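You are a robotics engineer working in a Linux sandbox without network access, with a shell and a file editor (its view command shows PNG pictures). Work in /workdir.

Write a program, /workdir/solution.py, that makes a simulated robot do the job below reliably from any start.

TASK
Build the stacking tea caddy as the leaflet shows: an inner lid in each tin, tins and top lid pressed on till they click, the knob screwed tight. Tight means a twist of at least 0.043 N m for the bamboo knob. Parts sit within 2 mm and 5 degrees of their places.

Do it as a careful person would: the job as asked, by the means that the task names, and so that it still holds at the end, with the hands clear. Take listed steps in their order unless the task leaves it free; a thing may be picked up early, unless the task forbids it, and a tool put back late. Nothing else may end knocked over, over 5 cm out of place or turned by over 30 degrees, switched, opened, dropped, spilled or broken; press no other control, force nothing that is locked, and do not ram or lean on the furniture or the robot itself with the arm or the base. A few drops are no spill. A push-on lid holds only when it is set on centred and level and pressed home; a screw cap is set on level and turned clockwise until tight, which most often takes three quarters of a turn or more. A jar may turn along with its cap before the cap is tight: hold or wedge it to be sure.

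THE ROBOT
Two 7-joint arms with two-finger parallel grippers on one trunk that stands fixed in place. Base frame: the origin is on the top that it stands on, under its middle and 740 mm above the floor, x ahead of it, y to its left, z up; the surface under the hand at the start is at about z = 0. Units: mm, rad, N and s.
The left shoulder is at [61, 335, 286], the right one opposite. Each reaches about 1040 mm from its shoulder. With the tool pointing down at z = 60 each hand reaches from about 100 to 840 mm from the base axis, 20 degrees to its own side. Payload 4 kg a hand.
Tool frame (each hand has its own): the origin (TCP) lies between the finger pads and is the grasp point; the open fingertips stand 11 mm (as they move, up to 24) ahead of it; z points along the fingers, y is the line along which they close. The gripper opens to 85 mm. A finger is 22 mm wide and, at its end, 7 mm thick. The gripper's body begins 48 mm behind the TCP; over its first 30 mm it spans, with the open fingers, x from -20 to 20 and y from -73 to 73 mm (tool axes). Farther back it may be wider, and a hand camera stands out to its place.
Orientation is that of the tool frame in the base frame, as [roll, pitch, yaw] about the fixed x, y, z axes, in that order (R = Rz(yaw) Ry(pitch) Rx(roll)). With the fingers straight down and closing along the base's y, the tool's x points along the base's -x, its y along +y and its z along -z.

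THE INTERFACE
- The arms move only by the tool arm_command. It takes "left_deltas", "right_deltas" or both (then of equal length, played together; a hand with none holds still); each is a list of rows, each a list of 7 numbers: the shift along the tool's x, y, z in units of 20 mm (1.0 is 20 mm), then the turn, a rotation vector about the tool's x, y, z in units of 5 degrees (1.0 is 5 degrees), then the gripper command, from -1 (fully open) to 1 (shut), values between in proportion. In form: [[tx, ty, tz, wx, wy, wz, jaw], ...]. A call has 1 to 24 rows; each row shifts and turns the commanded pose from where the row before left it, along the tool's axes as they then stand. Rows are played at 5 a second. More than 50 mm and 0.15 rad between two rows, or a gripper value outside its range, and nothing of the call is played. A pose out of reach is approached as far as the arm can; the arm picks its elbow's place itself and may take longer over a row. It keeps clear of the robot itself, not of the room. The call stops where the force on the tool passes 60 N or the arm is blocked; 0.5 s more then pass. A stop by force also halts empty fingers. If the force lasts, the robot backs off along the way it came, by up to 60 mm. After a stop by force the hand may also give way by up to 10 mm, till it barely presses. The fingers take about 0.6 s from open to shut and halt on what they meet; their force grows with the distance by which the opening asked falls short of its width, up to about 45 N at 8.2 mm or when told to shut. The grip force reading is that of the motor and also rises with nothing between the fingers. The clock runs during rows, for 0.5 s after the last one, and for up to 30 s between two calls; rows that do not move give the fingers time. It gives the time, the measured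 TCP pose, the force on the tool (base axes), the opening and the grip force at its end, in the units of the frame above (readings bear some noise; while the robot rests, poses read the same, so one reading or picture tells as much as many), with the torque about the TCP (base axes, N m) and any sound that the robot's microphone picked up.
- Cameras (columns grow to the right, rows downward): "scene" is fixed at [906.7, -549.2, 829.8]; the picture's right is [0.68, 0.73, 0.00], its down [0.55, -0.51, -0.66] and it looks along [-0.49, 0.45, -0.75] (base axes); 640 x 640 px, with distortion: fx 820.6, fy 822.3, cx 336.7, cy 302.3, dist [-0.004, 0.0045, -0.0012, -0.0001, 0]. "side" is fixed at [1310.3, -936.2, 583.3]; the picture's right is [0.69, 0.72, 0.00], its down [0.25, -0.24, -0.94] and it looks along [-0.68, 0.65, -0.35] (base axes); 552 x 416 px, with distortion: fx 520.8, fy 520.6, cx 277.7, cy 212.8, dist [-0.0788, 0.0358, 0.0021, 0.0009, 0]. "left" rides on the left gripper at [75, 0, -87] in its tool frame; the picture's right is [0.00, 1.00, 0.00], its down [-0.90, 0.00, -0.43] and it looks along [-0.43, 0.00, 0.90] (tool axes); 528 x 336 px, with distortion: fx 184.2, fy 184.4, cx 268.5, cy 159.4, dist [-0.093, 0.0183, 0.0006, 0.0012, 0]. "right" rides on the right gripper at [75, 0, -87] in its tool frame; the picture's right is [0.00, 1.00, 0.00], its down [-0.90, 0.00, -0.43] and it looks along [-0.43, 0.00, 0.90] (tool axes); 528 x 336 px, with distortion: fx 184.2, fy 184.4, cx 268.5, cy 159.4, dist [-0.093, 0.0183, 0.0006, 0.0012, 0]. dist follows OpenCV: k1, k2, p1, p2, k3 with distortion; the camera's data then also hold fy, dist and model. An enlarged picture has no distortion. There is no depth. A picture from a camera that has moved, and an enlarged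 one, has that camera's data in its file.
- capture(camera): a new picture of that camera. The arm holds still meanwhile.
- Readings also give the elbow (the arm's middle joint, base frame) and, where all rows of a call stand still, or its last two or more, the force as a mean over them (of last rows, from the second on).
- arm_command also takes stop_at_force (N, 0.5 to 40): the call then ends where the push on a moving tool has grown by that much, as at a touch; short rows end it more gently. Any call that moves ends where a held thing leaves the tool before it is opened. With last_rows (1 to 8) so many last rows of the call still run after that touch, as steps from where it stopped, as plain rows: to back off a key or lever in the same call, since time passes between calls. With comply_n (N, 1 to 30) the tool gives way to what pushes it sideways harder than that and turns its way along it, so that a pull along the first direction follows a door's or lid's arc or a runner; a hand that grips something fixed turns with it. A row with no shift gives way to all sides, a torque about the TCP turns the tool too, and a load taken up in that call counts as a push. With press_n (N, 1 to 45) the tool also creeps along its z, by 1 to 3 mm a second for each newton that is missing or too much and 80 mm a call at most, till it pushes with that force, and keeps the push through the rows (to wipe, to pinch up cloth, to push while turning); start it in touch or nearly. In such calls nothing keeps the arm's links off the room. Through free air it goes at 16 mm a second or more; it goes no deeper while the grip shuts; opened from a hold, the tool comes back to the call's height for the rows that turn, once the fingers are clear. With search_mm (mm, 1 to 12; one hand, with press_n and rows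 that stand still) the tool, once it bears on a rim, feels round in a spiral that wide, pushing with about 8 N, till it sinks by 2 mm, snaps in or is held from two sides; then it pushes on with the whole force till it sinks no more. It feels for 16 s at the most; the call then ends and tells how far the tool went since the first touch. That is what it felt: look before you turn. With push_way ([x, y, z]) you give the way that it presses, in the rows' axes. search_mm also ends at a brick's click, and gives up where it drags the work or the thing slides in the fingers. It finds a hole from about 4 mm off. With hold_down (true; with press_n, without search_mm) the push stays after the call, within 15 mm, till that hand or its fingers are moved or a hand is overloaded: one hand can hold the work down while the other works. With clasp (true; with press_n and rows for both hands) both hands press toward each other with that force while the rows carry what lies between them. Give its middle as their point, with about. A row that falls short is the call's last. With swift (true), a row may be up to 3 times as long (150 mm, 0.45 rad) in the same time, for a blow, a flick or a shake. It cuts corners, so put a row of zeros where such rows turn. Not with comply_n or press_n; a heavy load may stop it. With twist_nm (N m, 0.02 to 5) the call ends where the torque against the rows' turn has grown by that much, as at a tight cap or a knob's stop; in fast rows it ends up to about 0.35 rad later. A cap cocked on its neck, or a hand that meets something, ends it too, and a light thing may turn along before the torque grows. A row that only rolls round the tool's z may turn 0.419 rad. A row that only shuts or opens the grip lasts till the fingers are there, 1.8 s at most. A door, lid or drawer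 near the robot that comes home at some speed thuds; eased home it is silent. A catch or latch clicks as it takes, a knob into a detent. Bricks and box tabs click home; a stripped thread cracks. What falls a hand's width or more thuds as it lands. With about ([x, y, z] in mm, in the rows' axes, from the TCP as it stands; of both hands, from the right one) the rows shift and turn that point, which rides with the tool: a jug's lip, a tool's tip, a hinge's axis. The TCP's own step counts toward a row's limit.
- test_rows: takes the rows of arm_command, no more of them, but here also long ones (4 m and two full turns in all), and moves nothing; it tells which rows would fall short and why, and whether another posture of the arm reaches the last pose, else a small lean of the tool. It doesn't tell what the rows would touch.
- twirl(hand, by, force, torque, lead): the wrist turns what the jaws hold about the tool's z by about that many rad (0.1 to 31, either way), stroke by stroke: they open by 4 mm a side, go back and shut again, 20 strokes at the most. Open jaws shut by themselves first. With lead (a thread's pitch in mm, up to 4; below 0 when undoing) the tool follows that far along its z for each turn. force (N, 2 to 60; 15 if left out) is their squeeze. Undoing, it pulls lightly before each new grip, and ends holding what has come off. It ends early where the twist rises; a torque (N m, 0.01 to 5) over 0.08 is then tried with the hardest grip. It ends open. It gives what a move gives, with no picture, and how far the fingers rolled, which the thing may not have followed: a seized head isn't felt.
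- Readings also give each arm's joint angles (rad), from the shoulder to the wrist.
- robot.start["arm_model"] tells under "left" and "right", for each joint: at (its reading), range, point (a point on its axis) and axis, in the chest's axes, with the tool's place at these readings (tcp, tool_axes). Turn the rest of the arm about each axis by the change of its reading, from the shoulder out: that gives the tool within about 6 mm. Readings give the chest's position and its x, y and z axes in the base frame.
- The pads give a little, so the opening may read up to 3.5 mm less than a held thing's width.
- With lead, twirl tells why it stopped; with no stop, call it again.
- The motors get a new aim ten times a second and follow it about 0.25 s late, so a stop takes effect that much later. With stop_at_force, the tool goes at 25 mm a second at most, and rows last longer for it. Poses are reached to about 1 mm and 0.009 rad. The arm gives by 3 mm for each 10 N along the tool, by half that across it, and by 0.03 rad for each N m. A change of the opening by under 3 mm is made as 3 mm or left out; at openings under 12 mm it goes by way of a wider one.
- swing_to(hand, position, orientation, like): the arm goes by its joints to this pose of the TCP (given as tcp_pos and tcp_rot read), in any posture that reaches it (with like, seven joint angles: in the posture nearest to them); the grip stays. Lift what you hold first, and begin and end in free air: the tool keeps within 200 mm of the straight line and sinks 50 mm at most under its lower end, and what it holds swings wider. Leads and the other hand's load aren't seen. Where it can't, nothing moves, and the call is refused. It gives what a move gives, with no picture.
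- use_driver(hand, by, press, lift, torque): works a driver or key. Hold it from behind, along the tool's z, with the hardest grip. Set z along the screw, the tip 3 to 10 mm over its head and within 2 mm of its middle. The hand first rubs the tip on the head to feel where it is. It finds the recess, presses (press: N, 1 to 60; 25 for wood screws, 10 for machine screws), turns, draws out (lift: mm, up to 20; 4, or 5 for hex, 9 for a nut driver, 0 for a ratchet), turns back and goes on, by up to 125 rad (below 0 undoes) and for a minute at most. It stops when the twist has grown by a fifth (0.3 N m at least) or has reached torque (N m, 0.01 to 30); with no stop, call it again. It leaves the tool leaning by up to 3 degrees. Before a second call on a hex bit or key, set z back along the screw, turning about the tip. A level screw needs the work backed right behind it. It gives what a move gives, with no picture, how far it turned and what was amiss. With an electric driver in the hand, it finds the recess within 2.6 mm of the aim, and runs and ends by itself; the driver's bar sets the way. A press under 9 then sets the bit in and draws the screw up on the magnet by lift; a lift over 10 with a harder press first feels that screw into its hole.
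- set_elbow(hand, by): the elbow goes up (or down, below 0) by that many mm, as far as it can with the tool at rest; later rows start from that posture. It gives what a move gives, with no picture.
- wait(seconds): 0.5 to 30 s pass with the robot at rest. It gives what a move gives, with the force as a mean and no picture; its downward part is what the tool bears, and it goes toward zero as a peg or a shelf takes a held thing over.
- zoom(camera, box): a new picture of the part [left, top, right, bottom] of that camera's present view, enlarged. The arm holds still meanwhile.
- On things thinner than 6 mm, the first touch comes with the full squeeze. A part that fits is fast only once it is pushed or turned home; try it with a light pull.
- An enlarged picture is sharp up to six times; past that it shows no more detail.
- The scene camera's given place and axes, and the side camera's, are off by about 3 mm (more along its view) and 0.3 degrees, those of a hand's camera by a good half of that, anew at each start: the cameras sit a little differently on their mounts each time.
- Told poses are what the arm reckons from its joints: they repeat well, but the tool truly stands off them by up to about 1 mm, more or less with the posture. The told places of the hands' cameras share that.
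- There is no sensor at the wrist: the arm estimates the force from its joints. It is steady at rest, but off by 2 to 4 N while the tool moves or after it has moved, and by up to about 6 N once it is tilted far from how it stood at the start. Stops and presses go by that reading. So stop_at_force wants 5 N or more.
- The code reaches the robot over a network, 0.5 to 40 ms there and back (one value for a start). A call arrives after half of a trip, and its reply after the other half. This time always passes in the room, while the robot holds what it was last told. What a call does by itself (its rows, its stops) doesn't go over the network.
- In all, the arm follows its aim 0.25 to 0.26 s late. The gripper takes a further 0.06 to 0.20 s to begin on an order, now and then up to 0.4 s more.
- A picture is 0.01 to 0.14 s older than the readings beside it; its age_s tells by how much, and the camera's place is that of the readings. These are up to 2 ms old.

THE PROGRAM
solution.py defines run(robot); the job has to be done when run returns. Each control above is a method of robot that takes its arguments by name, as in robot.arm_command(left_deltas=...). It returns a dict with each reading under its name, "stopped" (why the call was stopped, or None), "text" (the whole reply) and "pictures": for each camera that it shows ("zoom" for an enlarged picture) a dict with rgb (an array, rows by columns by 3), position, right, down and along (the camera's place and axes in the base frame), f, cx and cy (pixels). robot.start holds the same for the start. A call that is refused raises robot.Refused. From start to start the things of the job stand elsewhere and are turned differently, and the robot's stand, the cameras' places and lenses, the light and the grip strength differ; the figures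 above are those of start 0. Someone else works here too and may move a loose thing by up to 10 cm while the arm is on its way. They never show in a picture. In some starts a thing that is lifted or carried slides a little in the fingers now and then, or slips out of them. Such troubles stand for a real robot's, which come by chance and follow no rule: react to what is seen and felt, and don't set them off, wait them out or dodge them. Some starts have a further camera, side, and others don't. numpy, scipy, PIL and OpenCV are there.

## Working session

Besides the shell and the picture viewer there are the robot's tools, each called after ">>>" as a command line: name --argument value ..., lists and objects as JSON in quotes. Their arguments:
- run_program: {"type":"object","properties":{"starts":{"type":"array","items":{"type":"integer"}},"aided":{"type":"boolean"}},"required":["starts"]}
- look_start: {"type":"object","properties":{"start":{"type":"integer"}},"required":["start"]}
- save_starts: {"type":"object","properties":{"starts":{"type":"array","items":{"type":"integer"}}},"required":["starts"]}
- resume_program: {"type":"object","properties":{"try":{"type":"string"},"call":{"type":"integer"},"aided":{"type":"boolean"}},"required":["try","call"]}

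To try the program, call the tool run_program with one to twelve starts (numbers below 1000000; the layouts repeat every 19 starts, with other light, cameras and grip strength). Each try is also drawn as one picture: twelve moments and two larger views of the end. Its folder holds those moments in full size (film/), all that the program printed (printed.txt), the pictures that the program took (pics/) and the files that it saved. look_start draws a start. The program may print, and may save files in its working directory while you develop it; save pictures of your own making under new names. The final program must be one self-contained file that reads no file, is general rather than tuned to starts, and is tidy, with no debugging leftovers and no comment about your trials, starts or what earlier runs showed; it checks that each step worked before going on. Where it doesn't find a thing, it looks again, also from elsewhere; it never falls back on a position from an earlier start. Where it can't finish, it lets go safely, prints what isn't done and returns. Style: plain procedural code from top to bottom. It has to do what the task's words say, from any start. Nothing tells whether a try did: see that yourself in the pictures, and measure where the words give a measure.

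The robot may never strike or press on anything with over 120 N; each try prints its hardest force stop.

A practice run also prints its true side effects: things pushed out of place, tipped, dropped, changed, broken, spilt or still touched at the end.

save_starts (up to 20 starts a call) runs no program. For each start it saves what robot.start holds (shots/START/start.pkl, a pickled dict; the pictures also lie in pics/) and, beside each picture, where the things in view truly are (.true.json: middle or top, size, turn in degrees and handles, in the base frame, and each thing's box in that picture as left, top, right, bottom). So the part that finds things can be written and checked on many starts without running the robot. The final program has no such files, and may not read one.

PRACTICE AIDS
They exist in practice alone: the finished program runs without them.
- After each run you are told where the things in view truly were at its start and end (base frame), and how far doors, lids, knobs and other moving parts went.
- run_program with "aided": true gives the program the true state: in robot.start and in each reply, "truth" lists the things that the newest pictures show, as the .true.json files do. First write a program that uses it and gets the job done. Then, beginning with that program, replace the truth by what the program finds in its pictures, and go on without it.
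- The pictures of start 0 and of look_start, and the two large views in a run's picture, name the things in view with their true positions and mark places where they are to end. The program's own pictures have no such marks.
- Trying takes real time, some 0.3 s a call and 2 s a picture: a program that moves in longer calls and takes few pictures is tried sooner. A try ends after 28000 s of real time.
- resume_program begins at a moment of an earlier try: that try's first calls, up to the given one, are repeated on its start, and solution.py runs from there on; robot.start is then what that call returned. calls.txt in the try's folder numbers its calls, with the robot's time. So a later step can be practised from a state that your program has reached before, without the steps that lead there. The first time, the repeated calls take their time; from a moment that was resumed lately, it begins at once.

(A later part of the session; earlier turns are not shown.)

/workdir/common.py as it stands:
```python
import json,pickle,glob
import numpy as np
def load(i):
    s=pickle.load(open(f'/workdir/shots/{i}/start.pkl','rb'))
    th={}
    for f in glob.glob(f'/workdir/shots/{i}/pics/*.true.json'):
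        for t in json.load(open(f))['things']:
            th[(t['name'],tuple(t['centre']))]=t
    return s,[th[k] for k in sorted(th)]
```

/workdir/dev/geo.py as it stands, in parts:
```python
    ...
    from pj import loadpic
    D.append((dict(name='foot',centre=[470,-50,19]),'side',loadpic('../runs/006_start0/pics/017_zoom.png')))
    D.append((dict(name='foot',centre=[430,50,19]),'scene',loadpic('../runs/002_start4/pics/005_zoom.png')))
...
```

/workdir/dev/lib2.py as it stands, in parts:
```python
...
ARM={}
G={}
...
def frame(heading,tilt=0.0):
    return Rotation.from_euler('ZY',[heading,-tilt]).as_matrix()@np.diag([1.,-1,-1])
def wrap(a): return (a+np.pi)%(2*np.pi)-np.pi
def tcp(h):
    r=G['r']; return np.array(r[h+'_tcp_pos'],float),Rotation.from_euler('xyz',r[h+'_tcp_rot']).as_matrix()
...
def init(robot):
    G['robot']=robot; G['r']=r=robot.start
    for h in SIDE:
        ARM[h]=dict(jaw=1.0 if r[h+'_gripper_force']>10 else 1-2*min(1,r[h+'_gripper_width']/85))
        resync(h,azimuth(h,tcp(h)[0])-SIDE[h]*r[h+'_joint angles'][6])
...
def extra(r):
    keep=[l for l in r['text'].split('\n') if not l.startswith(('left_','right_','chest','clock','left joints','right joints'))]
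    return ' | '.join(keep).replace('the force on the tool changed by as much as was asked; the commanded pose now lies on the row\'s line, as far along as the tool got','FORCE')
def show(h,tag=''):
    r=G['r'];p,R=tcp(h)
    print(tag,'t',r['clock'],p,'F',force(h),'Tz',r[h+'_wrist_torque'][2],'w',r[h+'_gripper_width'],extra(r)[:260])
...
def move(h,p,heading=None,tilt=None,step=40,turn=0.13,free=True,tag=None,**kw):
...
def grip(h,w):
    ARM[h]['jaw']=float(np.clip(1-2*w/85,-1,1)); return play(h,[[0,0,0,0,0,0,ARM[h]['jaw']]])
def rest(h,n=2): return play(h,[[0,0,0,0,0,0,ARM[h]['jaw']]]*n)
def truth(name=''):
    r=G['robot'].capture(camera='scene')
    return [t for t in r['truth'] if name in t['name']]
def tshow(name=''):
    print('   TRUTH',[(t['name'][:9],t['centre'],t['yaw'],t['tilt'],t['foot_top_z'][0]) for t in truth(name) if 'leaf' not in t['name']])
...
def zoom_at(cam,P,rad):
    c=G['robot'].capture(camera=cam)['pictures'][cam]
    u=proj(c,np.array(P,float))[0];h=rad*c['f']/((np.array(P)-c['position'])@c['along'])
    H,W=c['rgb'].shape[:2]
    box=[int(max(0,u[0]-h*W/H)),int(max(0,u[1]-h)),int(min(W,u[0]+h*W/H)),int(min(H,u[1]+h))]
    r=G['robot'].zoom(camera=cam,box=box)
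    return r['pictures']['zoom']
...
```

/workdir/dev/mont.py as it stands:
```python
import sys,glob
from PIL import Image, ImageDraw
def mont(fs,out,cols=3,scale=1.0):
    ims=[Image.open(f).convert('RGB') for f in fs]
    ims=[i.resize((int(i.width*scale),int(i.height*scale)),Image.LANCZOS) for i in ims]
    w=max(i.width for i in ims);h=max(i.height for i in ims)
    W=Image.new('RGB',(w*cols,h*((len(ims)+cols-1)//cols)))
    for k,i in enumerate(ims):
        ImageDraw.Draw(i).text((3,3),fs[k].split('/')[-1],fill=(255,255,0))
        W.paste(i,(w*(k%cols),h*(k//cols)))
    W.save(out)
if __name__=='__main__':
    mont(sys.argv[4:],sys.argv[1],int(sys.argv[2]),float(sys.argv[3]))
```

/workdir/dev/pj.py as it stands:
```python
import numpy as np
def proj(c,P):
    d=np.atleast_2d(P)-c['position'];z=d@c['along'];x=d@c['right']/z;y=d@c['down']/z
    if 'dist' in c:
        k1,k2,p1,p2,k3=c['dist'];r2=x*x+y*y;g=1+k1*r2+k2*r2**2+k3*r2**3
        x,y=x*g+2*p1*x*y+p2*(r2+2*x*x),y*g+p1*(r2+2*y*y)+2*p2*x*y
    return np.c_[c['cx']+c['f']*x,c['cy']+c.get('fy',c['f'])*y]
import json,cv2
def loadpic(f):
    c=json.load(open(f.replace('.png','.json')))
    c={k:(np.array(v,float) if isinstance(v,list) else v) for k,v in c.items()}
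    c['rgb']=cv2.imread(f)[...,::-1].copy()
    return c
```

```bash
cd /workdir; python3 - <<'EOF'
import common,numpy as np
np.set_printoptions(precision=3,suppress=True,linewidth=150)
s,T=common.load(0)
for h in ('left','right'):
    m=s['arm_model'][h]
    for k,v in m.items(): print(h,k,np.array(v).tolist())
print([k for k in s])
sh={'L':(60,330),'R':(60,-330)}
for i in range(19):
    s,T=common.load(i)
    F=[t for t in T if 'foot' in t['name']]
    F=F[0]['centre'][:2] if F else None
    L=[t for t in T if 'leaf' in t['name']][0]
    o=[]
    for t in T:
        if 'leaf' in t['name'] or 'foot' in t['name']: continue
        d=[np.hypot(*np.subtract(t['centre'][:2],v)) for v in sh.values()]
        f=np.hypot(*np.subtract(t['centre'][:2],F))
        if not any(260<x<715 for x in d) or f<125: o.append('%s%s L%d R%d f%d'%(t['name'][:8],[int(x) for x in t['centre'][:2]],d[0],d[1],f))
    print(i,F,L['centre'][:2],L['yaw'],len(T),o)
EOF
```

```text
left at [0.10856, 0.37472, -0.5147, 1.60308, 0.19338, 1.21423, 2.48133]
left range [[-3.05433, 3.05433], [-2.19911, 2.19911], [-3.05433, 3.05433], [0.03491, 2.53073], [-3.05433, 3.05433], [-2.04204, 2.04204], [-3.05433, 3.05433]]
left point [[60.0, 330.0, -128.3], [60.6, 335.3, 0.0], [137.8, 333.3, 195.8], [210.8, 319.8, 392.8], [361.5, 194.6, 321.3], [439.8, 133.5, 284.4], [439.8, 133.3, 116.9]]
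left axis [[0.0, 0.0, -1.0], [0.1084, 0.9941, 0.0], [0.3638, -0.0397, 0.9306], [0.5498, 0.8156, -0.1801], [0.7398, -0.5756, -0.3484], [0.6141, 0.7892, 0.0001], [0.0006, -0.0004, -1.0]]
left slides [False, False, False, False, False, False, False]
left tcp [439.8, 133.3, -25.1]
left tool_axes [[-1.0, 0.0009, -0.0006], [0.0009, 1.0, -0.0004], [0.0006, -0.0004, -1.0]]
right at [-0.77248, 0.63495, -1.49418, 1.56696, 0.6339, 1.52769, 2.40716]
right range [[-3.05433, 3.05433], [-2.19911, 2.19911], [-3.05433, 3.05433], [0.03491, 2.53073], [-3.05433, 3.05433], [-2.04204, 2.04204], [-3.05433, 3.05433]]
right point [[60.0, -330.0, -128.3], [56.2, -333.8, 0.0], [141.2, -425.5, 169.4], [227.2, -508.7, 342.6], [378.5, -365.2, 337.5], [456.9, -294.2, 333.0], [456.9, -294.0, 165.6]]
right axis [[0.0, 0.0, 1.0], [0.6979, 0.7162, 0.0], [-0.4248, 0.4139, -0.8051], [-0.5215, 0.6151, 0.5914], [-0.7416, -0.6695, 0.0424], [-0.6701, 0.7423, -0.0004], [-0.0008, -0.0001, 1.0]]
right slides [False, False, False, False, False, False, False]
right tcp [457.0, -294.0, 23.5]
right tool_axes [[-1.0, 0.0001, -0.0008], [0.0001, 1.0, 0.0002], [0.0008, 0.0001, -1.0]]
['stopped', 'text', 'clock', 'left_tcp_pos', 'left_tcp_rot', 'left_force', 'left_wrist_torque', 'left_gripper_width', 'left_gripper_force', 'left_joint angles', 'left_elbow', 'right_tcp_pos', 'right_tcp_rot', 'right_force', 'right_wrist_torque', 'right_gripper_width', 'right_gripper_force', 'right_joint angles', 'right_elbow', 'chest position', 'chest axes', 'pictures', 'arm_model']
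0 [470.0, -50.0] [443.0, 280.0] -7.0 10 ['bamboo k[535, -141] L668 R511 f111']
1 [470.0, -50.0] [453.0, 277.0] -3.0 10 []
2 [470.0, -50.0] [555.0, 270.0] 2.0 10 ['green st[757, 72] L743 R804 f311', 'inner li[470, 74] L483 R575 f124', 'red stac[353, -24] L459 R423 f119', 'top lid[462, -163] L636 R435 f113']
3 [520.0, -50.0] [506.0, 266.0] -7.0 10 ['bamboo k[749, -94] L809 R728 f233', 'inner li[406, -33] L501 R455 f115']
4 [430.0, 50.0] [511.0, -269.0] 171.0 10 []
5 [520.0, -50.0] [442.0, 298.0] -2.0 10 ['green st[763, 79] L746 R813 f275']
6 [420.0, -100.0] [386.0, 232.0] 6.0 10 ['green st[741, -100] L805 R718 f321', 'inner li[382, 15] L450 R471 f121']
7 [470.0, -50.0] [463.0, 311.0] 3.0 10 ['green st[733, 84] L716 R790 f295']
8 [250.0, 30.0] [605.0, -99.0] -90.0 10 ['bamboo k[355, 18] L429 R456 f105']
9 [520.0, -100.0] [547.0, 241.0] 0.0 10 ['bamboo k[743, 27] L747 R770 f256', 'green st[871, -44] L893 R859 f355']
10 [470.0, -50.0] [485.0, 268.0] 1.0 10 ['green st[751, 71] L737 R798 f305', 'inner li[499, -160] L657 R470 f113']
11 [470.0, -50.0] [580.0, 300.0] 8.0 10 ['top lid[737, -32] L767 R739 f267']
12 [470.0, -50.0] [411.0, 311.0] -5.0 10 []
13 [470.0, -50.0] [551.0, 294.0] 6.0 10 ['green st[713, 5] L729 R733 f249']
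14 [420.0, -50.0] [697.0, 235.0] 11.0 10 []
15 [470.0, -50.0] [433.0, 269.0] -3.0 10 []
16 [430.0, 50.0] [511.0, -240.0] 176.0 10 ['blue sta[773, 109] L746 R837 f348']
17 [520.0, -100.0] [509.0, 241.0] -11.0 10 ['bamboo k[535, 19] L567 R589 f119', 'top lid[855, -58] L884 R840 f337']
18 [470.0, -50.0] [446.0, 313.0] 0.0 10 ['bamboo k[725, 38] L726 R760 f269']
```

```bash
cd /workdir; cat > dev/e10.py <<'EOF'
def run(robot):
    init(robot)
    F=np.array([469.2,-50.4]); K,H='right','left'
    grip(K,45); move(K,[*F,300]); move(K,[*F,300],np.pi/2+0.3); print(G['r'][K+'_joint angles'],G['r'][K+'_elbow'])
    move(K,[F[0],F[1]-100,330])
    t=np.radians(62); ax=frame(np.pi/2,-t)[:,2]; P=np.r_[F,176]-6*ax
    grip(H,85)
    move(H,[F[0],F[1]+130,400],np.pi/2); print(G['r'][H+'_joint angles'])
    move(H,P-130*ax+[0,0,80],np.pi/2,-t); print(G['r'][H+'_joint angles'])
    move(H,P-70*ax); move(H,P,tag='at'); print(G['r'][H+'_joint angles'],G['r'][H+'_elbow'])
    zoom_at(H,[*F,177],60)
    grip(H,0); show(H,'held'); tshow()
    move(K,[*F,300]); move(K,[*F,226],tag='down',stop_at_force=8); grip(K,0); show(K,'knob')
    robot.capture(camera='scene');zoom_at('side',[*F,230],130);zoom_at('scene',[*F,230],130);zoom_at(K,[*F,200],60)
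EOF
cat dev/lib2.py dev/e10.py > solution.py
```

```text
(no output)
```

>>> resume_program --try "017_start0" --call 296 --aided true

```text
start 0: the program ran to its end; ended at 395 s after 23 calls; force stops 0; side effects: caddy blue is still touched; caddy lid is still touched; caddy knob is still touched; picture: runs/019_start0/film.png
truly, at the start (base frame, mm): inner lid middle [345.0, -71.0, 8.0], turned -67.0 degrees; inner lid middle [224.0, -218.0, 8.0], turned 43.0 degrees; inner lid middle [482.0, 96.0, 8.0], turned 34.0 degrees; green stacking tin middle [697.0, -74.0, 29.0], turned 17.0 degrees; red stacking tin middle [352.0, 36.0, 29.0], turned 36.0 degrees; blue stacking tin middle [162.0, 111.0, 29.0], turned 9.0 degrees; top lid middle [602.0, -255.0, 17.0], turned -81.0 degrees; bamboo knob middle [535.0, -141.0, 13.0], turned -171.0 degrees; leaflet middle [443.0, 280.0, 133.0], turned -7.0 degrees; bamboo caddy foot middle [470.0, -50.0, 19.0], turned 0.0 degrees
truly, at the end (base frame, mm): green stacking tin middle [469.0, -50.0, 51.0], turned -130.0 degrees; red stacking tin middle [469.0, -50.0, 99.0], turned -160.0 degrees; blue stacking tin middle [469.0, -50.0, 147.0], turned 126.0 degrees; top lid middle [469.0, -50.0, 183.0], turned 79.0 degrees; bamboo knob middle [469.0, -50.0, 202.0], turned 111.0 degrees; bamboo caddy foot middle [469.0, -50.0, 19.0], turned -142.0 degrees; leaflet middle [443.0, 280.0, 133.0], turned -7.0 degrees
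[-0.005, 0.827, -1.396, 1.246, 0.813, 1.676, 0.658] [365.0, -342.0, 574.8]
[0.604, 0.414, 0.098, 1.038, -0.037, 1.698, -2.093]
[-0.066, 0.424, -0.04, 1.862, -1.161, 1.274, -0.904]
at err [0.3  0.3  0.98] t 385.4 [469.5 -44.8 179.8] F [-0.3  0.4  1.5] Tz 0.24 w 85.3 
[0.131, 0.726, -0.157, 1.943, -1.494, 0.939, -0.553] [337.0, 299.1, 601.0]
held t 387.3 [469.4 -44.6 180. ] F [-0.76  0.69  2.71] Tz 0.24 w 56.2 
   TRUTH [('green sta', [469.0, -50.0, 51.0], -130.0, 0, 22.0), ('red stack', [469.0, -50.0, 99.0], -160.0, 0, 70.0), ('blue stac', [469.0, -50.0, 147.0], 126.0, 0, 118.0), ('top lid', [469.0, -50.0, 183.0], 79.0, 0, 166.0), ('bamboo kn', [469.0, -50.0, 202.0], 111.0, 0, 189.0), ('bamboo ca', [469.0, -50.0, 19.0], -142.0, 0, 6.0)]
down err [-0.1 -0.8 -0.1] t 392.8 [469.1 -51.2 225.9] F [-1.5  0.7  1.6] Tz 0.14 w 45.4 
knob t 394.6 [469.2 -51.  226. ] F [-1.2   0.64  1.47] Tz 0.16 w 28.1
```

```bash
cd /workdir; ls runs/019_start0/pics/; python3 dev/mont.py /tmp/a.png 2 0.8 $(ls runs/019_start0/pics/*zoom.png | tail -4); tail -1 runs/019_start0/calls.txt
```

```text
351_left.json
351_left.png
352_zoom.json
352_zoom.png
354_scene.json
354_scene.png
358_scene.json
358_scene.png
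359_side.json
359_side.png
360_zoom.json
360_zoom.png
361_scene.json
361_scene.png
362_zoom.json
362_zoom.png
363_right.json
363_right.png
364_zoom.json
364_zoom.png
319 394.9 s zoom
```

View /tmp/a.png

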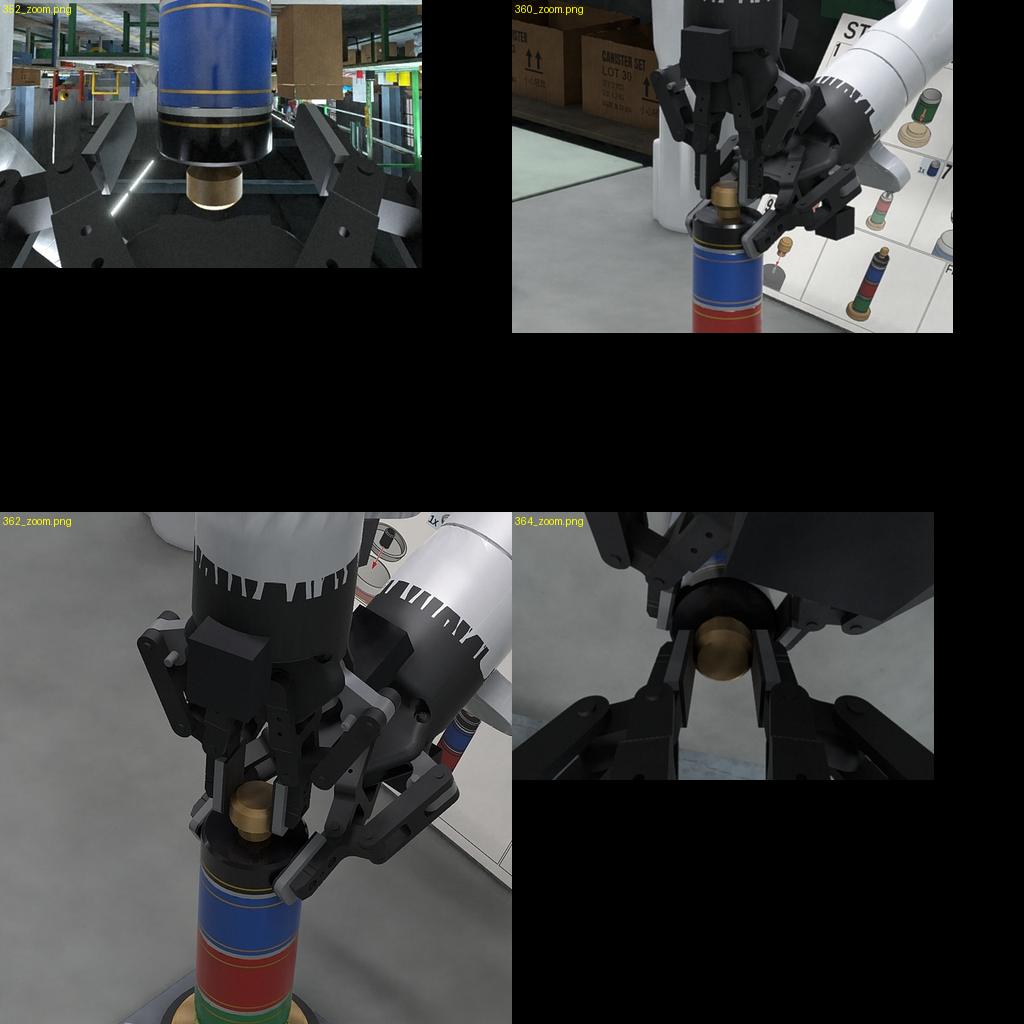

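```bash
cd /workdir; cat > dev/e11.py <<'EOF'
def yaws():
    T=truth(); d={t['name']:t for t in T}
    y=[d[n]['yaw'] if n in d else np.nan for n in ('bamboo knob','top lid','blue stacking tin')]
    return np.round(np.degrees(wrap(np.radians(np.r_[-np.diff(y),y[-1]])))),d['bamboo knob']['foot_top_z'][0]
def run(robot):
    init(robot)
    h='right'; F=np.array([469.2,-50.4,226]); a=ARM[h]
    print(yaws(),a['heading'])
    for s in range(4):
        for k in range(12):
            r=move(h,F,a['heading']-0.05,free=False)
            print(s,k,round(np.degrees(np.arctan2(tcp(h)[1][1,0],tcp(h)[1][0,0])),1),r['right_wrist_torque'][2],r['left_wrist_torque'][2],yaws(),extra(r))
        grip(h,40); print('open',yaws()); move(h,F,a['heading']+0.6,free=False); grip(h,0)
EOF
cat dev/lib2.py dev/e11.py > solution.py
```

```text
(no output)
```

>>> resume_program --try "019_start0" --call 319 --aided true

```text
start 0: the program ran to its end; ended at 447 s after 113 calls; force stops 0; side effects: caddy blue is still touched; caddy lid is still touched; caddy knob is still touched; picture: runs/020_start0/film.png
truly, at the start (base frame, mm): inner lid middle [345.0, -71.0, 8.0], turned -67.0 degrees; inner lid middle [224.0, -218.0, 8.0], turned 43.0 degrees; inner lid middle [482.0, 96.0, 8.0], turned 34.0 degrees; green stacking tin middle [697.0, -74.0, 29.0], turned 17.0 degrees; red stacking tin middle [352.0, 36.0, 29.0], turned 36.0 degrees; blue stacking tin middle [162.0, 111.0, 29.0], turned 9.0 degrees; top lid middle [602.0, -255.0, 17.0], turned -81.0 degrees; bamboo knob middle [535.0, -141.0, 13.0], turned -171.0 degrees; leaflet middle [443.0, 280.0, 133.0], turned -7.0 degrees; bamboo caddy foot middle [470.0, -50.0, 19.0], turned 0.0 degrees
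truly, at the end (base frame, mm): green stacking tin middle [469.0, -50.0, 51.0], turned -131.0 degrees; red stacking tin middle [469.0, -50.0, 99.0], turned -160.0 degrees; blue stacking tin middle [469.0, -50.0, 147.0], turned 126.0 degrees; top lid middle [469.0, -50.0, 183.0], turned 77.0 degrees; bamboo knob middle [469.0, -51.0, 202.0], turned 109.0 degrees; bamboo caddy foot middle [469.0, -50.0, 19.0], turned -143.0 degrees; leaflet middle [443.0, 280.0, 133.0], turned -7.0 degrees
5 (array([ 31., -48., 125.]), 189.0) 
0 7 85.2 0.53 -0.42 (array([ 32., -49., 125.]), 189.0) 
0 8 82.5 0.49 -0.41 (array([ 31., -48., 125.]), 189.0) 
0 9 79.4 0.36 -0.39 (array([ 31., -48., 125.]), 189.0) 
0 10 76.5 0.39 -0.32 (array([ 31., -48., 125.]), 189.0) 
0 11 73.6 0.27 -0.26 (array([ 31., -48., 125.]), 189.0) 
open (array([ 32., -49., 126.]), 189.0)
1 0 104.9 0.24 -0.29 (array([ 32., -48., 125.]), 189.0) 
1 1 101.9 0.18 -0.22 (array([ 32., -49., 126.]), 189.0) 
1 2 98.6 0.08 -0.17 (array([ 32., -49., 126.]), 189.0) 
1 3 96.2 0.18 -0.21 (array([ 32., -49., 126.]), 189.0) 
1 4 93.6 0.38 -0.33 (array([ 32., -48., 125.]), 189.0) 
1 5 91.0 0.63 -0.51 (array([ 31., -48., 125.]), 189.0) 
1 6 88.5 0.64 -0.62 (array([ 32., -49., 125.]), 189.0) 
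1 7 85.3 0.52 -0.5 (array([ 32., -49., 125.]), 189.0) 
1 8 82.5 0.49 -0.5 (array([ 32., -49., 125.]), 189.0) 
1 9 79.4 0.44 -0.45 (array([ 32., -49., 125.]), 189.0) 
1 10 76.5 0.31 -0.41 (array([ 31., -48., 125.]), 189.0) 
1 11 73.5 0.42 -0.32 (array([ 31., -48., 125.]), 189.0) 
open (array([ 32., -49., 126.]), 189.0)
2 0 105.0 0.26 -0.19 (array([ 32., -48., 125.]), 189.0) 
2 1 102.0 0.1 -0.13 (array([ 32., -48., 125.]), 189.0) 
2 2 99.2 0.08 -0.1 (array([ 32., -49., 126.]), 189.0) 
2 3 96.2 0.01 -0.11 (array([ 32., -49., 126.]), 189.0) 
2 4 93.9 0.28 -0.21 (array([ 32., -48., 125.]), 189.0) 
2 5 91.2 0.36 -0.34 (array([ 31., -48., 125.]), 189.0) 
2 6 88.6 0.61 -0.52 (array([ 32., -49., 125.]), 189.0) 
2 7 85.1 0.38 -0.39 (array([ 32., -49., 125.]), 189.0) 
2 8 82.4 0.53 -0.38 (array([ 32., -49., 125.]), 189.0) 
2 9 79.5 0.31 -0.39 (array([ 32., -49., 125.]), 189.0) 
2 10 76.6 0.34 -0.33 (array([ 32., -49., 125.]), 189.0) 
2 11 73.7 0.23 -0.24 (array([ 31., -48., 125.]), 189.0) 
open (array([ 32., -49., 126.]), 189.0)
3 0 105.4 0.29 -0.15 (array([ 31., -48., 125.]), 189.0) 
3 1 102.2 0.27 -0.11 (array([ 32., -48., 125.]), 189.0) 
3 2 99.2 0.1 -0.03 (array([ 32., -49., 126.]), 189.0) 
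3 3 96.4 0.17 -0.07 (array([ 32., -49., 126.]), 189.0) 
3 4 93.8 0.2 -0.15 (array([ 31., -48., 125.]), 189.0) 
3 5 91.2 0.5 -0.34 (array([ 32., -49., 125.]), 189.0) 
3 6 88.7 0.57 -0.44 (array([ 32., -49., 125.]), 189.0) 
3 7 85.4 0.43 -0.4 (array([ 32., -49., 125.]), 189.0) 
3 8 82.7 0.44 -0.32 (array([ 32., -49., 125.]), 189.0) 
3 9 79.6 0.39 -0.32 (array([ 32., -49., 125.]), 189.0) 
3 10 76.6 0.35 -0.29 (array([ 32., -49., 125.]), 189.0) 
3 11 73.5 0.24 -0.22 (array([ 31., -48., 125.]), 189.0) 
open (array([ 32., -49., 126.]), 189.0)
```

```bash
cd /workdir; cut -c1-150 runs/020_start0/printed.txt | sed "s/array//" | head -60
```

```text
(([ 32., -47., 126.]), 189.0) 1.8689856662990803
0 0 104.9 0.44 0.03 (([ 31., -47., 126.]), 189.0) 
0 1 101.7 0.25 0.05 (([ 31., -47., 126.]), 189.0) 
0 2 99.0 0.12 0.04 (([ 31., -47., 126.]), 189.0) 
0 3 96.3 0.31 -0.04 (([ 32., -47., 125.]), 189.0) 
0 4 93.9 0.48 -0.21 (([ 32., -47., 125.]), 189.0) 
0 5 91.1 0.63 -0.38 (([ 32., -48., 125.]), 189.0) 
0 6 88.4 0.82 -0.45 (([ 31., -48., 125.]), 189.0) 
0 7 85.2 0.53 -0.42 (([ 32., -49., 125.]), 189.0) 
0 8 82.5 0.49 -0.41 (([ 31., -48., 125.]), 189.0) 
0 9 79.4 0.36 -0.39 (([ 31., -48., 125.]), 189.0) 
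0 10 76.5 0.39 -0.32 (([ 31., -48., 125.]), 189.0) 
0 11 73.6 0.27 -0.26 (([ 31., -48., 125.]), 189.0) 
open (([ 32., -49., 126.]), 189.0)
1 0 104.9 0.24 -0.29 (([ 32., -48., 125.]), 189.0) 
1 1 101.9 0.18 -0.22 (([ 32., -49., 126.]), 189.0) 
1 2 98.6 0.08 -0.17 (([ 32., -49., 126.]), 189.0) 
1 3 96.2 0.18 -0.21 (([ 32., -49., 126.]), 189.0) 
1 4 93.6 0.38 -0.33 (([ 32., -48., 125.]), 189.0) 
1 5 91.0 0.63 -0.51 (([ 31., -48., 125.]), 189.0) 
1 6 88.5 0.64 -0.62 (([ 32., -49., 125.]), 189.0) 
1 7 85.3 0.52 -0.5 (([ 32., -49., 125.]), 189.0) 
1 8 82.5 0.49 -0.5 (([ 32., -49., 125.]), 189.0) 
1 9 79.4 0.44 -0.45 (([ 32., -49., 125.]), 189.0) 
1 10 76.5 0.31 -0.41 (([ 31., -48., 125.]), 189.0) 
1 11 73.5 0.42 -0.32 (([ 31., -48., 125.]), 189.0) 
open (([ 32., -49., 126.]), 189.0)
2 0 105.0 0.26 -0.19 (([ 32., -48., 125.]), 189.0) 
2 1 102.0 0.1 -0.13 (([ 32., -48., 125.]), 189.0) 
2 2 99.2 0.08 -0.1 (([ 32., -49., 126.]), 189.0) 
2 3 96.2 0.01 -0.11 (([ 32., -49., 126.]), 189.0) 
2 4 93.9 0.28 -0.21 (([ 32., -48., 125.]), 189.0) 
2 5 91.2 0.36 -0.34 (([ 31., -48., 125.]), 189.0) 
2 6 88.6 0.61 -0.52 (([ 32., -49., 125.]), 189.0) 
2 7 85.1 0.38 -0.39 (([ 32., -49., 125.]), 189.0) 
2 8 82.4 0.53 -0.38 (([ 32., -49., 125.]), 189.0) 
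2 9 79.5 0.31 -0.39 (([ 32., -49., 125.]), 189.0) 
2 10 76.6 0.34 -0.33 (([ 32., -49., 125.]), 189.0) 
2 11 73.7 0.23 -0.24 (([ 31., -48., 125.]), 189.0) 
open (([ 32., -49., 126.]), 189.0)
3 0 105.4 0.29 -0.15 (([ 31., -48., 125.]), 189.0) 
3 1 102.2 0.27 -0.11 (([ 32., -48., 125.]), 189.0) 
3 2 99.2 0.1 -0.03 (([ 32., -49., 126.]), 189.0) 
3 3 96.4 0.17 -0.07 (([ 32., -49., 126.]), 189.0) 
3 4 93.8 0.2 -0.15 (([ 31., -48., 125.]), 189.0) 
3 5 91.2 0.5 -0.34 (([ 32., -49., 125.]), 189.0) 
3 6 88.7 0.57 -0.44 (([ 32., -49., 125.]), 189.0) 
3 7 85.4 0.43 -0.4 (([ 32., -49., 125.]), 189.0) 
3 8 82.7 0.44 -0.32 (([ 32., -49., 125.]), 189.0) 
3 9 79.6 0.39 -0.32 (([ 32., -49., 125.]), 189.0) 
3 10 76.6 0.35 -0.29 (([ 32., -49., 125.]), 189.0) 
3 11 73.5 0.24 -0.22 (([ 31., -48., 125.]), 189.0) 
open (([ 32., -49., 126.]), 189.0)
```

```bash
cd /workdir; cat > dev/e11.py <<'EOF'
def yaws():
    T=truth(); d={t['name']:t for t in T}
    y=[d[n]['yaw'] if n in d else np.nan for n in ('bamboo knob','top lid','blue stacking tin')]
    return round(np.degrees(wrap(np.radians(y[0]-y[1]))))
def run(robot):
    init(robot)
    h='right'; F=np.array([469.2,-50.4,226]); a=ARM[h]
    def series(tag,d,n):
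        o=[]
        for k in range(n):
            r=move(h,F,a['heading']+d,free=False); r=rest(h,2)
            o.append((r['right_wrist_torque'][2],r['left_wrist_torque'][2],yaws()))
        print(tag,r['right_gripper_width'],r['right_gripper_force']);print(np.array(o).T)
    grip(h,40); move(h,F,np.pi/2-0.15,free=False); grip(h,0)
    series('undo',0.02,16)
    series('do',-0.03,20)
    grip(h,40); move(h,F,np.pi/2-0.15,free=False); grip(h,0)
    series('undo',0.02,16)
    grip(h,40); move(h,F,np.pi/2+0.35,free=False); grip(h,25.5)
    series('do light',-0.035,20)
EOF
cat dev/lib2.py dev/e11.py > solution.py
```

```text
(no output)
```

>>> resume_program --try "019_start0" --call 319 --aided true

```text
start 0: the program ran to its end; ended at 528 s after 225 calls; force stops 0; side effects: caddy blue is still touched; caddy lid is still touched; caddy knob is still touched; picture: runs/021_start0/film.png
truly, at the start (base frame, mm): inner lid middle [345.0, -71.0, 8.0], turned -67.0 degrees; inner lid middle [224.0, -218.0, 8.0], turned 43.0 degrees; inner lid middle [482.0, 96.0, 8.0], turned 34.0 degrees; green stacking tin middle [697.0, -74.0, 29.0], turned 17.0 degrees; red stacking tin middle [352.0, 36.0, 29.0], turned 36.0 degrees; blue stacking tin middle [162.0, 111.0, 29.0], turned 9.0 degrees; top lid middle [602.0, -255.0, 17.0], turned -81.0 degrees; bamboo knob middle [535.0, -141.0, 13.0], turned -171.0 degrees; leaflet middle [443.0, 280.0, 133.0], turned -7.0 degrees; bamboo caddy foot middle [470.0, -50.0, 19.0], turned 0.0 degrees
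truly, at the end (base frame, mm): green stacking tin middle [469.0, -50.0, 51.0], turned -131.0 degrees; red stacking tin middle [469.0, -50.0, 99.0], turned -160.0 degrees; blue stacking tin middle [469.0, -50.0, 147.0], turned 126.0 degrees; top lid middle [469.0, -51.0, 183.0], turned 79.0 degrees; bamboo knob middle [469.0, -51.0, 202.0], turned 110.0 degrees; bamboo caddy foot middle [469.0, -50.0, 19.0], turned -143.0 degrees; leaflet middle [443.0, 280.0, 133.0], turned -7.0 degrees
undo 28.1 44.6
[[-0.05 -0.05 -0.11 -0.11 -0.08 -0.09  0.02  0.01  0.01 -0.04 -0.06 -0.01 -0.03 -0.01 -0.1   0.08]
 [ 0.24  0.22  0.26  0.25  0.25  0.26  0.29  0.27  0.27  0.27  0.27  0.27  0.26  0.27  0.26  0.26]
 [33.   34.   35.   37.   37.   39.   40.   41.   42.   43.   44.   45.   47.   48.   49.   50.  ]]
do 27.4 44.2
[[ 0.13  0.26  0.17  0.06  0.04  0.06  0.03 -0.09 -0.05 -0.05  0.04  0.3   0.22  0.21  0.25  0.17  0.08  0.15  0.21  0.16]
 [ 0.22  0.22  0.21  0.19  0.2   0.2   0.17  0.19  0.17  0.18  0.03 -0.2  -0.12 -0.08 -0.13 -0.12 -0.06 -0.02 -0.04 -0.02]
 [49.   47.   45.   44.   42.   40.   38.   37.   35.   33.   32.   32.   32.   32.   32.   32.   31.   31.   31.   32.  ]]
undo 28.1 44.2
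[[-0.13 -0.05 -0.09 -0.07  0.11  0.   -0.02  0.04 -0.09 -0.12 -0.1  -0.08 -0.07 -0.03 -0.08 -0.17]
 [ 0.18  0.16  0.2   0.2   0.21  0.22  0.21  0.2   0.22  0.22  0.21  0.22  0.22  0.21  0.23  0.21]
 [32.   34.   35.   36.   37.   38.   39.   40.   42.   43.   44.   45.   46.   47.   49.   50.  ]]
do light 27.7 18.0
[[-0.04  0.04 -0.01  0.05  0.1   0.12  0.1   0.04 -0.06  0.15  0.22  0.11  0.05  0.12  0.05  0.24  0.11  0.05  0.05 -0.09]
 [ 0.22  0.2   0.21  0.19  0.19  0.18  0.16  0.18  0.17  0.03 -0.01  0.    0.08  0.06  0.09  0.04  0.09  0.06  0.09  0.13]
 [48.   46.   44.   42.   40.   38.   36.   34.   32.   31.   31.   31.   31.   31.   31.   31.   31.   31.   31.   31.  ]]
```

```bash
cd /workdir; ls runs/012_start1/pics/*zoom.png | wc -l; python3 dev/mont.py /tmp/a.png 4 0.72 $(ls runs/012_start1/pics/*zoom.png | head -16)
```

```text
27
```

View /tmp/a.png

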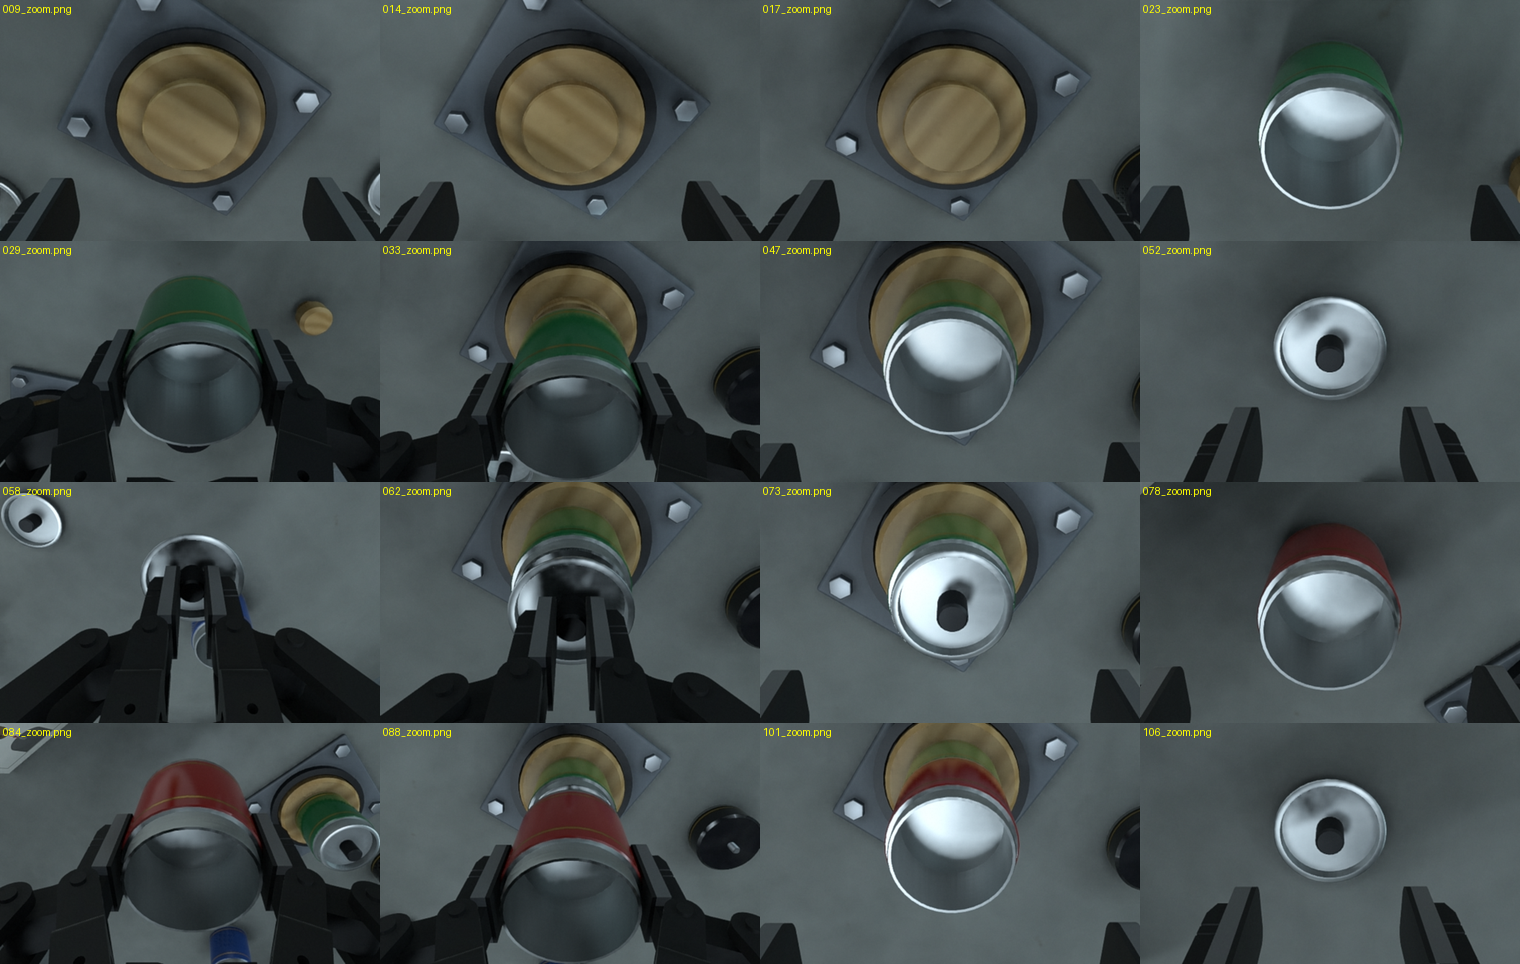

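```bash
cd /workdir; cat > dev/vis.py <<'EOF'
import cv2
import numpy as np
from scipy.spatial.transform import Rotation

SHAPE = {
    'tin': dict(body=[(28.5, 0), (28.5, 48), (26, 48), (26, 57), (24.8, 57), (24.8, 21), (0, 21), (0, 0)],
                rings=[(28.5, 0), (28.5, 2.5), (28.5, 40.6), (28.5, 47.5), (26, 48), (26, 57), (24.8, 57)],
                walls=[(28.5, 0, 48), (26, 48, 57)]),
    'inner': dict(body=[(24, 0), (24, 6), (26, 6), (26, 7.2), (23, 7.2), (23, 1.2), (6.5, 1.2), (6.5, 16.3), (0, 16.3), (0, 0)],
                  rings=[(26, 7.2), (23, 7.2), (23, 1.2), (6.5, 1.2), (6.5, 16.3)],
                  walls=[(6.5, 1.2, 16.3)]),
    'top': dict(body=[(28.5, 0), (28.5, 21), (26.5, 23), (3, 23), (3, 33), (0, 33), (0, 0)],
                rings=[(28.5, 0), (28.5, 2.5), (28.5, 5.6), (28.5, 21), (26.5, 23), (3, 23), (3, 33)],
                walls=[(28.5, 0, 21), (3, 23, 33)]),
    'knob': dict(body=[(9, 0), (9, 7.5), (14, 11), (14, 22), (11, 25), (0, 25), (0, 0)],
                 rings=[(9, 0), (14, 11), (14, 22), (11, 25)],
                 walls=[(9, 0, 7.5), (14, 11, 22)]),
    'foot': dict(body=[(50, 6), (50, 15), (42, 15), (42, 20), (40, 22), (26, 22), (26, 30), (25, 31), (0, 31), (0, 6)],
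                 rings=[(42, 15), (42, 20), (40, 22), (26, 22), (26, 30), (25, 31)],
                 walls=[]),
}


def project(view, points):
    d = points - view['position']
    depth = np.maximum(d @ view['along'], 1.0)
    x, y = d @ view['right'] / depth, d @ view['down'] / depth
    if view.get('dist') is not None:
        k1, k2, p1, p2, k3 = view['dist']
        r2 = x * x + y * y
        gain = 1 + r2 * (k1 + r2 * (k2 + r2 * k3))
        x, y = x * gain + 2 * p1 * x * y + p2 * (r2 + 2 * x * x), y * gain + p1 * (r2 + 2 * y * y) + 2 * p2 * x * y
    return np.stack([view['cx'] + view['f'] * x, view['cy'] + view.get('fy', view['f']) * y], -1)


def outline(shape, eye):
    """Visible edge points of a turned part and their tangents, in its own frame."""
    points, tangents = [], []
    for r, z in SHAPE[shape]['rings']:
        a = np.linspace(0, 2 * np.pi, int(12 + 1.6 * r), endpoint=False)
        points.append(np.c_[r * np.cos(a), r * np.sin(a), np.full_like(a, z)])
        tangents.append(np.c_[-np.sin(a), np.cos(a), 0 * a])
    for r, z0, z1 in SHAPE[shape]['walls']:
        if np.hypot(*eye[:2]) > r + 5:
            z = np.arange(z0 + 1, z1, 3.0)
            for a in np.arctan2(eye[1], eye[0]) + np.array([-1, 1]) * np.arccos(r / np.hypot(*eye[:2])):
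                points.append(np.c_[np.tile([r * np.cos(a), r * np.sin(a)], (len(z), 1)), z])
                tangents.append(np.tile([0, 0, 1.0], (len(z), 1)))
    points, tangents = np.vstack(points), np.vstack(tangents)
    solid = np.zeros((600, 600), np.uint8)
    cv2.fillPoly(solid, [np.int32(np.array(SHAPE[shape]['body']) * 8 + [0, 8])], 1)
    solid = cv2.erode(solid, np.ones((5, 5), np.uint8))
    rays = (eye - points) / np.linalg.norm(eye - points, axis=1, keepdims=True)
    steps = points[:, None] + rays[:, None] * np.arange(0.5, 80, 0.5)[:, None]
    cells = np.clip(np.stack([steps[..., 2] * 8 + 8, np.hypot(steps[..., 0], steps[..., 1]) * 8]), 0, 599).astype(int)
    seen = ~solid[cells[0], cells[1]].any(1)
    return points[seen], tangents[seen]


def edge_field(view, sigma):
    """Edge strength (0 to 1) and doubled edge angle of each pixel, as two channels."""
    image = cv2.GaussianBlur(np.sqrt(view['rgb'].astype(np.float32) + 4), (0, 0), sigma)
    gx, gy = (cv2.Sobel(image, -1, *d, scale=sigma / 8) for d in ((1, 0), (0, 1)))
    field = np.dstack([(gy * gy - gx * gx).mean(2), -2 * (gx * gy).mean(2)])
    size = np.sqrt(np.linalg.norm(field, axis=2, keepdims=True)) + 1e-6
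    return field / size / (size + 0.25)


def sample(image, pixels):
    pixels = np.atleast_3d(pixels.T).T.astype(np.float32) if pixels.ndim == 2 else pixels.astype(np.float32)
    return cv2.remap(image, pixels[..., 0], pixels[..., 1], cv2.INTER_LINEAR)


def fit(view, shape, origin, span, axes=np.eye(3), pivot=0.0, mask=None):
    origin, span = np.array(origin, float), np.array(span, float)
    scale = view['f'] / np.linalg.norm(origin - view['position'])
    lever = np.array([1, 1, 1, 1 / 30, 1 / 30, 1 / 30])[:len(span)]
    for blur, step in ((1.2, 1.8), (0.6, 0.7), (0.3, 0.25), (0.3, 0.08)):
        field = edge_field(view, max(0.7, blur * scale))
        points, tangents = outline(shape, (view['position'] - origin) @ axes)
        ticks = [np.arange(-n, n + 1) * step for n in np.ceil(span / lever / step).astype(int)]
        grid = np.zeros((int(np.prod([len(t) for t in ticks])), 6))
        grid[:, :len(span)] = np.stack(np.meshgrid(*ticks), -1).reshape(-1, len(span)) * lever
        turned = axes @ Rotation.from_rotvec(grid[:, 3:]).as_matrix()
        origins = origin + grid[:, :3] @ axes.T + pivot * (axes[:, 2] - turned[:, :, 2])
        world = origins[:, None] + points @ turned.transpose(0, 2, 1)
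        pixels = project(view, world)
        d = project(view, world + tangents @ turned.transpose(0, 2, 1)) - pixels
        angle = 2 * np.arctan2(d[..., 1], d[..., 0])
        edges = sample(field, pixels)
        each = edges[..., 0] * np.cos(angle) + edges[..., 1] * np.sin(angle)
        scores = each.mean(1)
        best = scores.argmax()
        origin, axes = origins[best], turned[best]
        span = np.minimum(span, step * lever * 0.99)
    return scores[best], origin, axes
EOF
cat > dev/dbg.py <<'EOF'
import numpy as np,cv2
import vis
def draw(view,shape,origin,axes=np.eye(3),k=2,text='',col=(255,0,255),im=None):
    if im is None:
        im=(255*(view['rgb']/255.)**0.7).astype(np.uint8); im=cv2.resize(im,None,fx=k,fy=k,interpolation=cv2.INTER_CUBIC)
    p,_=vis.outline(shape,(view['position']-origin)@axes)
    for u in vis.project(view,origin+p@axes.T): cv2.circle(im,(int(round(((u[0]+.5)*k-.5)*16)),int(round(((u[1]+.5)*k-.5)*16))),16,col,-1,cv2.LINE_AA,4)
    cv2.putText(im,text,(4,16),0,0.5,(255,255,0),1,cv2.LINE_AA)
    return im
def crop(im,view,P,rad,k=2,size=480):
    u=vis.project(view,np.array(P,float))*k; h=int(rad*view['f']*k/((P-view['position'])@view['along']))
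    return cv2.resize(cv2.getRectSubPix(im,(2*h,2*h),(float(u[0]),float(u[1]))),(size,size),interpolation=cv2.INTER_AREA)
def sheet(ims,cols,out='/tmp/a.png'):
    h=max(i.shape[0] for i in ims);w=max(i.shape[1] for i in ims)
    W=np.zeros((h*((len(ims)+cols-1)//cols),w*cols,3),np.uint8)
    for k,i in enumerate(ims): W[h*(k//cols):h*(k//cols)+i.shape[0],w*(k%cols):w*(k%cols)+i.shape[1]]=i
    cv2.imwrite(out,W[...,::-1])
EOF
cat > dev/t1.py <<'EOF'
import vis,dbg,numpy as np,glob,time
from pj import loadpic
np.set_printoptions(precision=2,suppress=True)
def onaxis(v,z):
    H,W=v['rgb'].shape[:2]; d=v['along']+v['right']*(W/2-v['cx'])/v['f']+v['down']*(H/2-v['cy'])/v['f']
    return v['position']+d*(z-v['position'][2])/d[2]
L=[('012_start1',9,'foot',20,0),('012_start1',14,'foot',20,0),('012_start1',17,'foot',20,0),('012_start1',23,'tin',32,0),('012_start1',52,'inner',21,0),('012_start1',78,'tin',32,0),('012_start1',106,'inner',21,0)]
ims=[]
for run,n,sh,zc,z0 in L:
    v=loadpic(f'../runs/{run}/pics/{n:03d}_zoom.png'); P=onaxis(v,zc);P[2]=z0
    t=time.time();s,o,A=vis.fit(v,sh,P,[8,8,4]); print(n,sh,round(s,3),P,o,round(time.time()-t,2),[k for k in v if k not in('rgb',)] if n==9 else '')
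    if n in (9,23,52):ims.append(dbg.crop(dbg.draw(v,sh,o,k=3),v,o+[0,0,zc*.8 if sh!='inner' else 7],dict(foot=52,tin=42,inner=30)[sh],3,640))
dbg.sheet(ims,3)
EOF
cd dev; python3 t1.py; ls ../runs/006_start0/pics/*zoom.png | tr '\n' ' ' | sed 's#../runs/006_start0/pics/##g'
```

```text
9 foot 0.454 [471.08 -50.11   0.  ] [471.78 -52.13   3.57] 0.22 ['position', 'right', 'down', 'along', 'f', 'cx', 'cy', 'age_s']
14 foot 0.465 [468.54 -49.62   0.  ] [468.01 -48.84   4.12] 0.19 
17 foot 0.478 [470.1  -48.52   0.  ] [471.42 -48.44   3.65] 0.19 
23 tin 0.53 [ 686.56 -143.16    0.  ] [ 684.07 -144.09   -2.23] 0.17 
52 inner 0.632 [315.8  -79.92   0.  ] [314.32 -81.03  -1.37] 0.14 
78 tin 0.554 [412.69  99.58   0.  ] [411.06  98.11  -1.7 ] 0.16 
106 inner 0.68 [210.32  12.7    0.  ] [209.02  10.21  -2.93] 0.14 
007_zoom.png 012_zoom.png 017_zoom.png 033_zoom.png 039_zoom.png 043_zoom.png 052_zoom.png 058_zoom.png 064_zoom.png 068_zoom.png 083_zoom.png 089_zoom.png 093_zoom.png 103_zoom.png 109_zoom.png 115_zoom.png 119_zoom.png 135_zoom.png 141_zoom.png 145_zoom.png 154_zoom.png 160_zoom.png 166_zoom.png 170_zoom.png 185_zoom.png 190_zoom.png 195_zoom.png 197_zoom.png 200_zoom.png 
```

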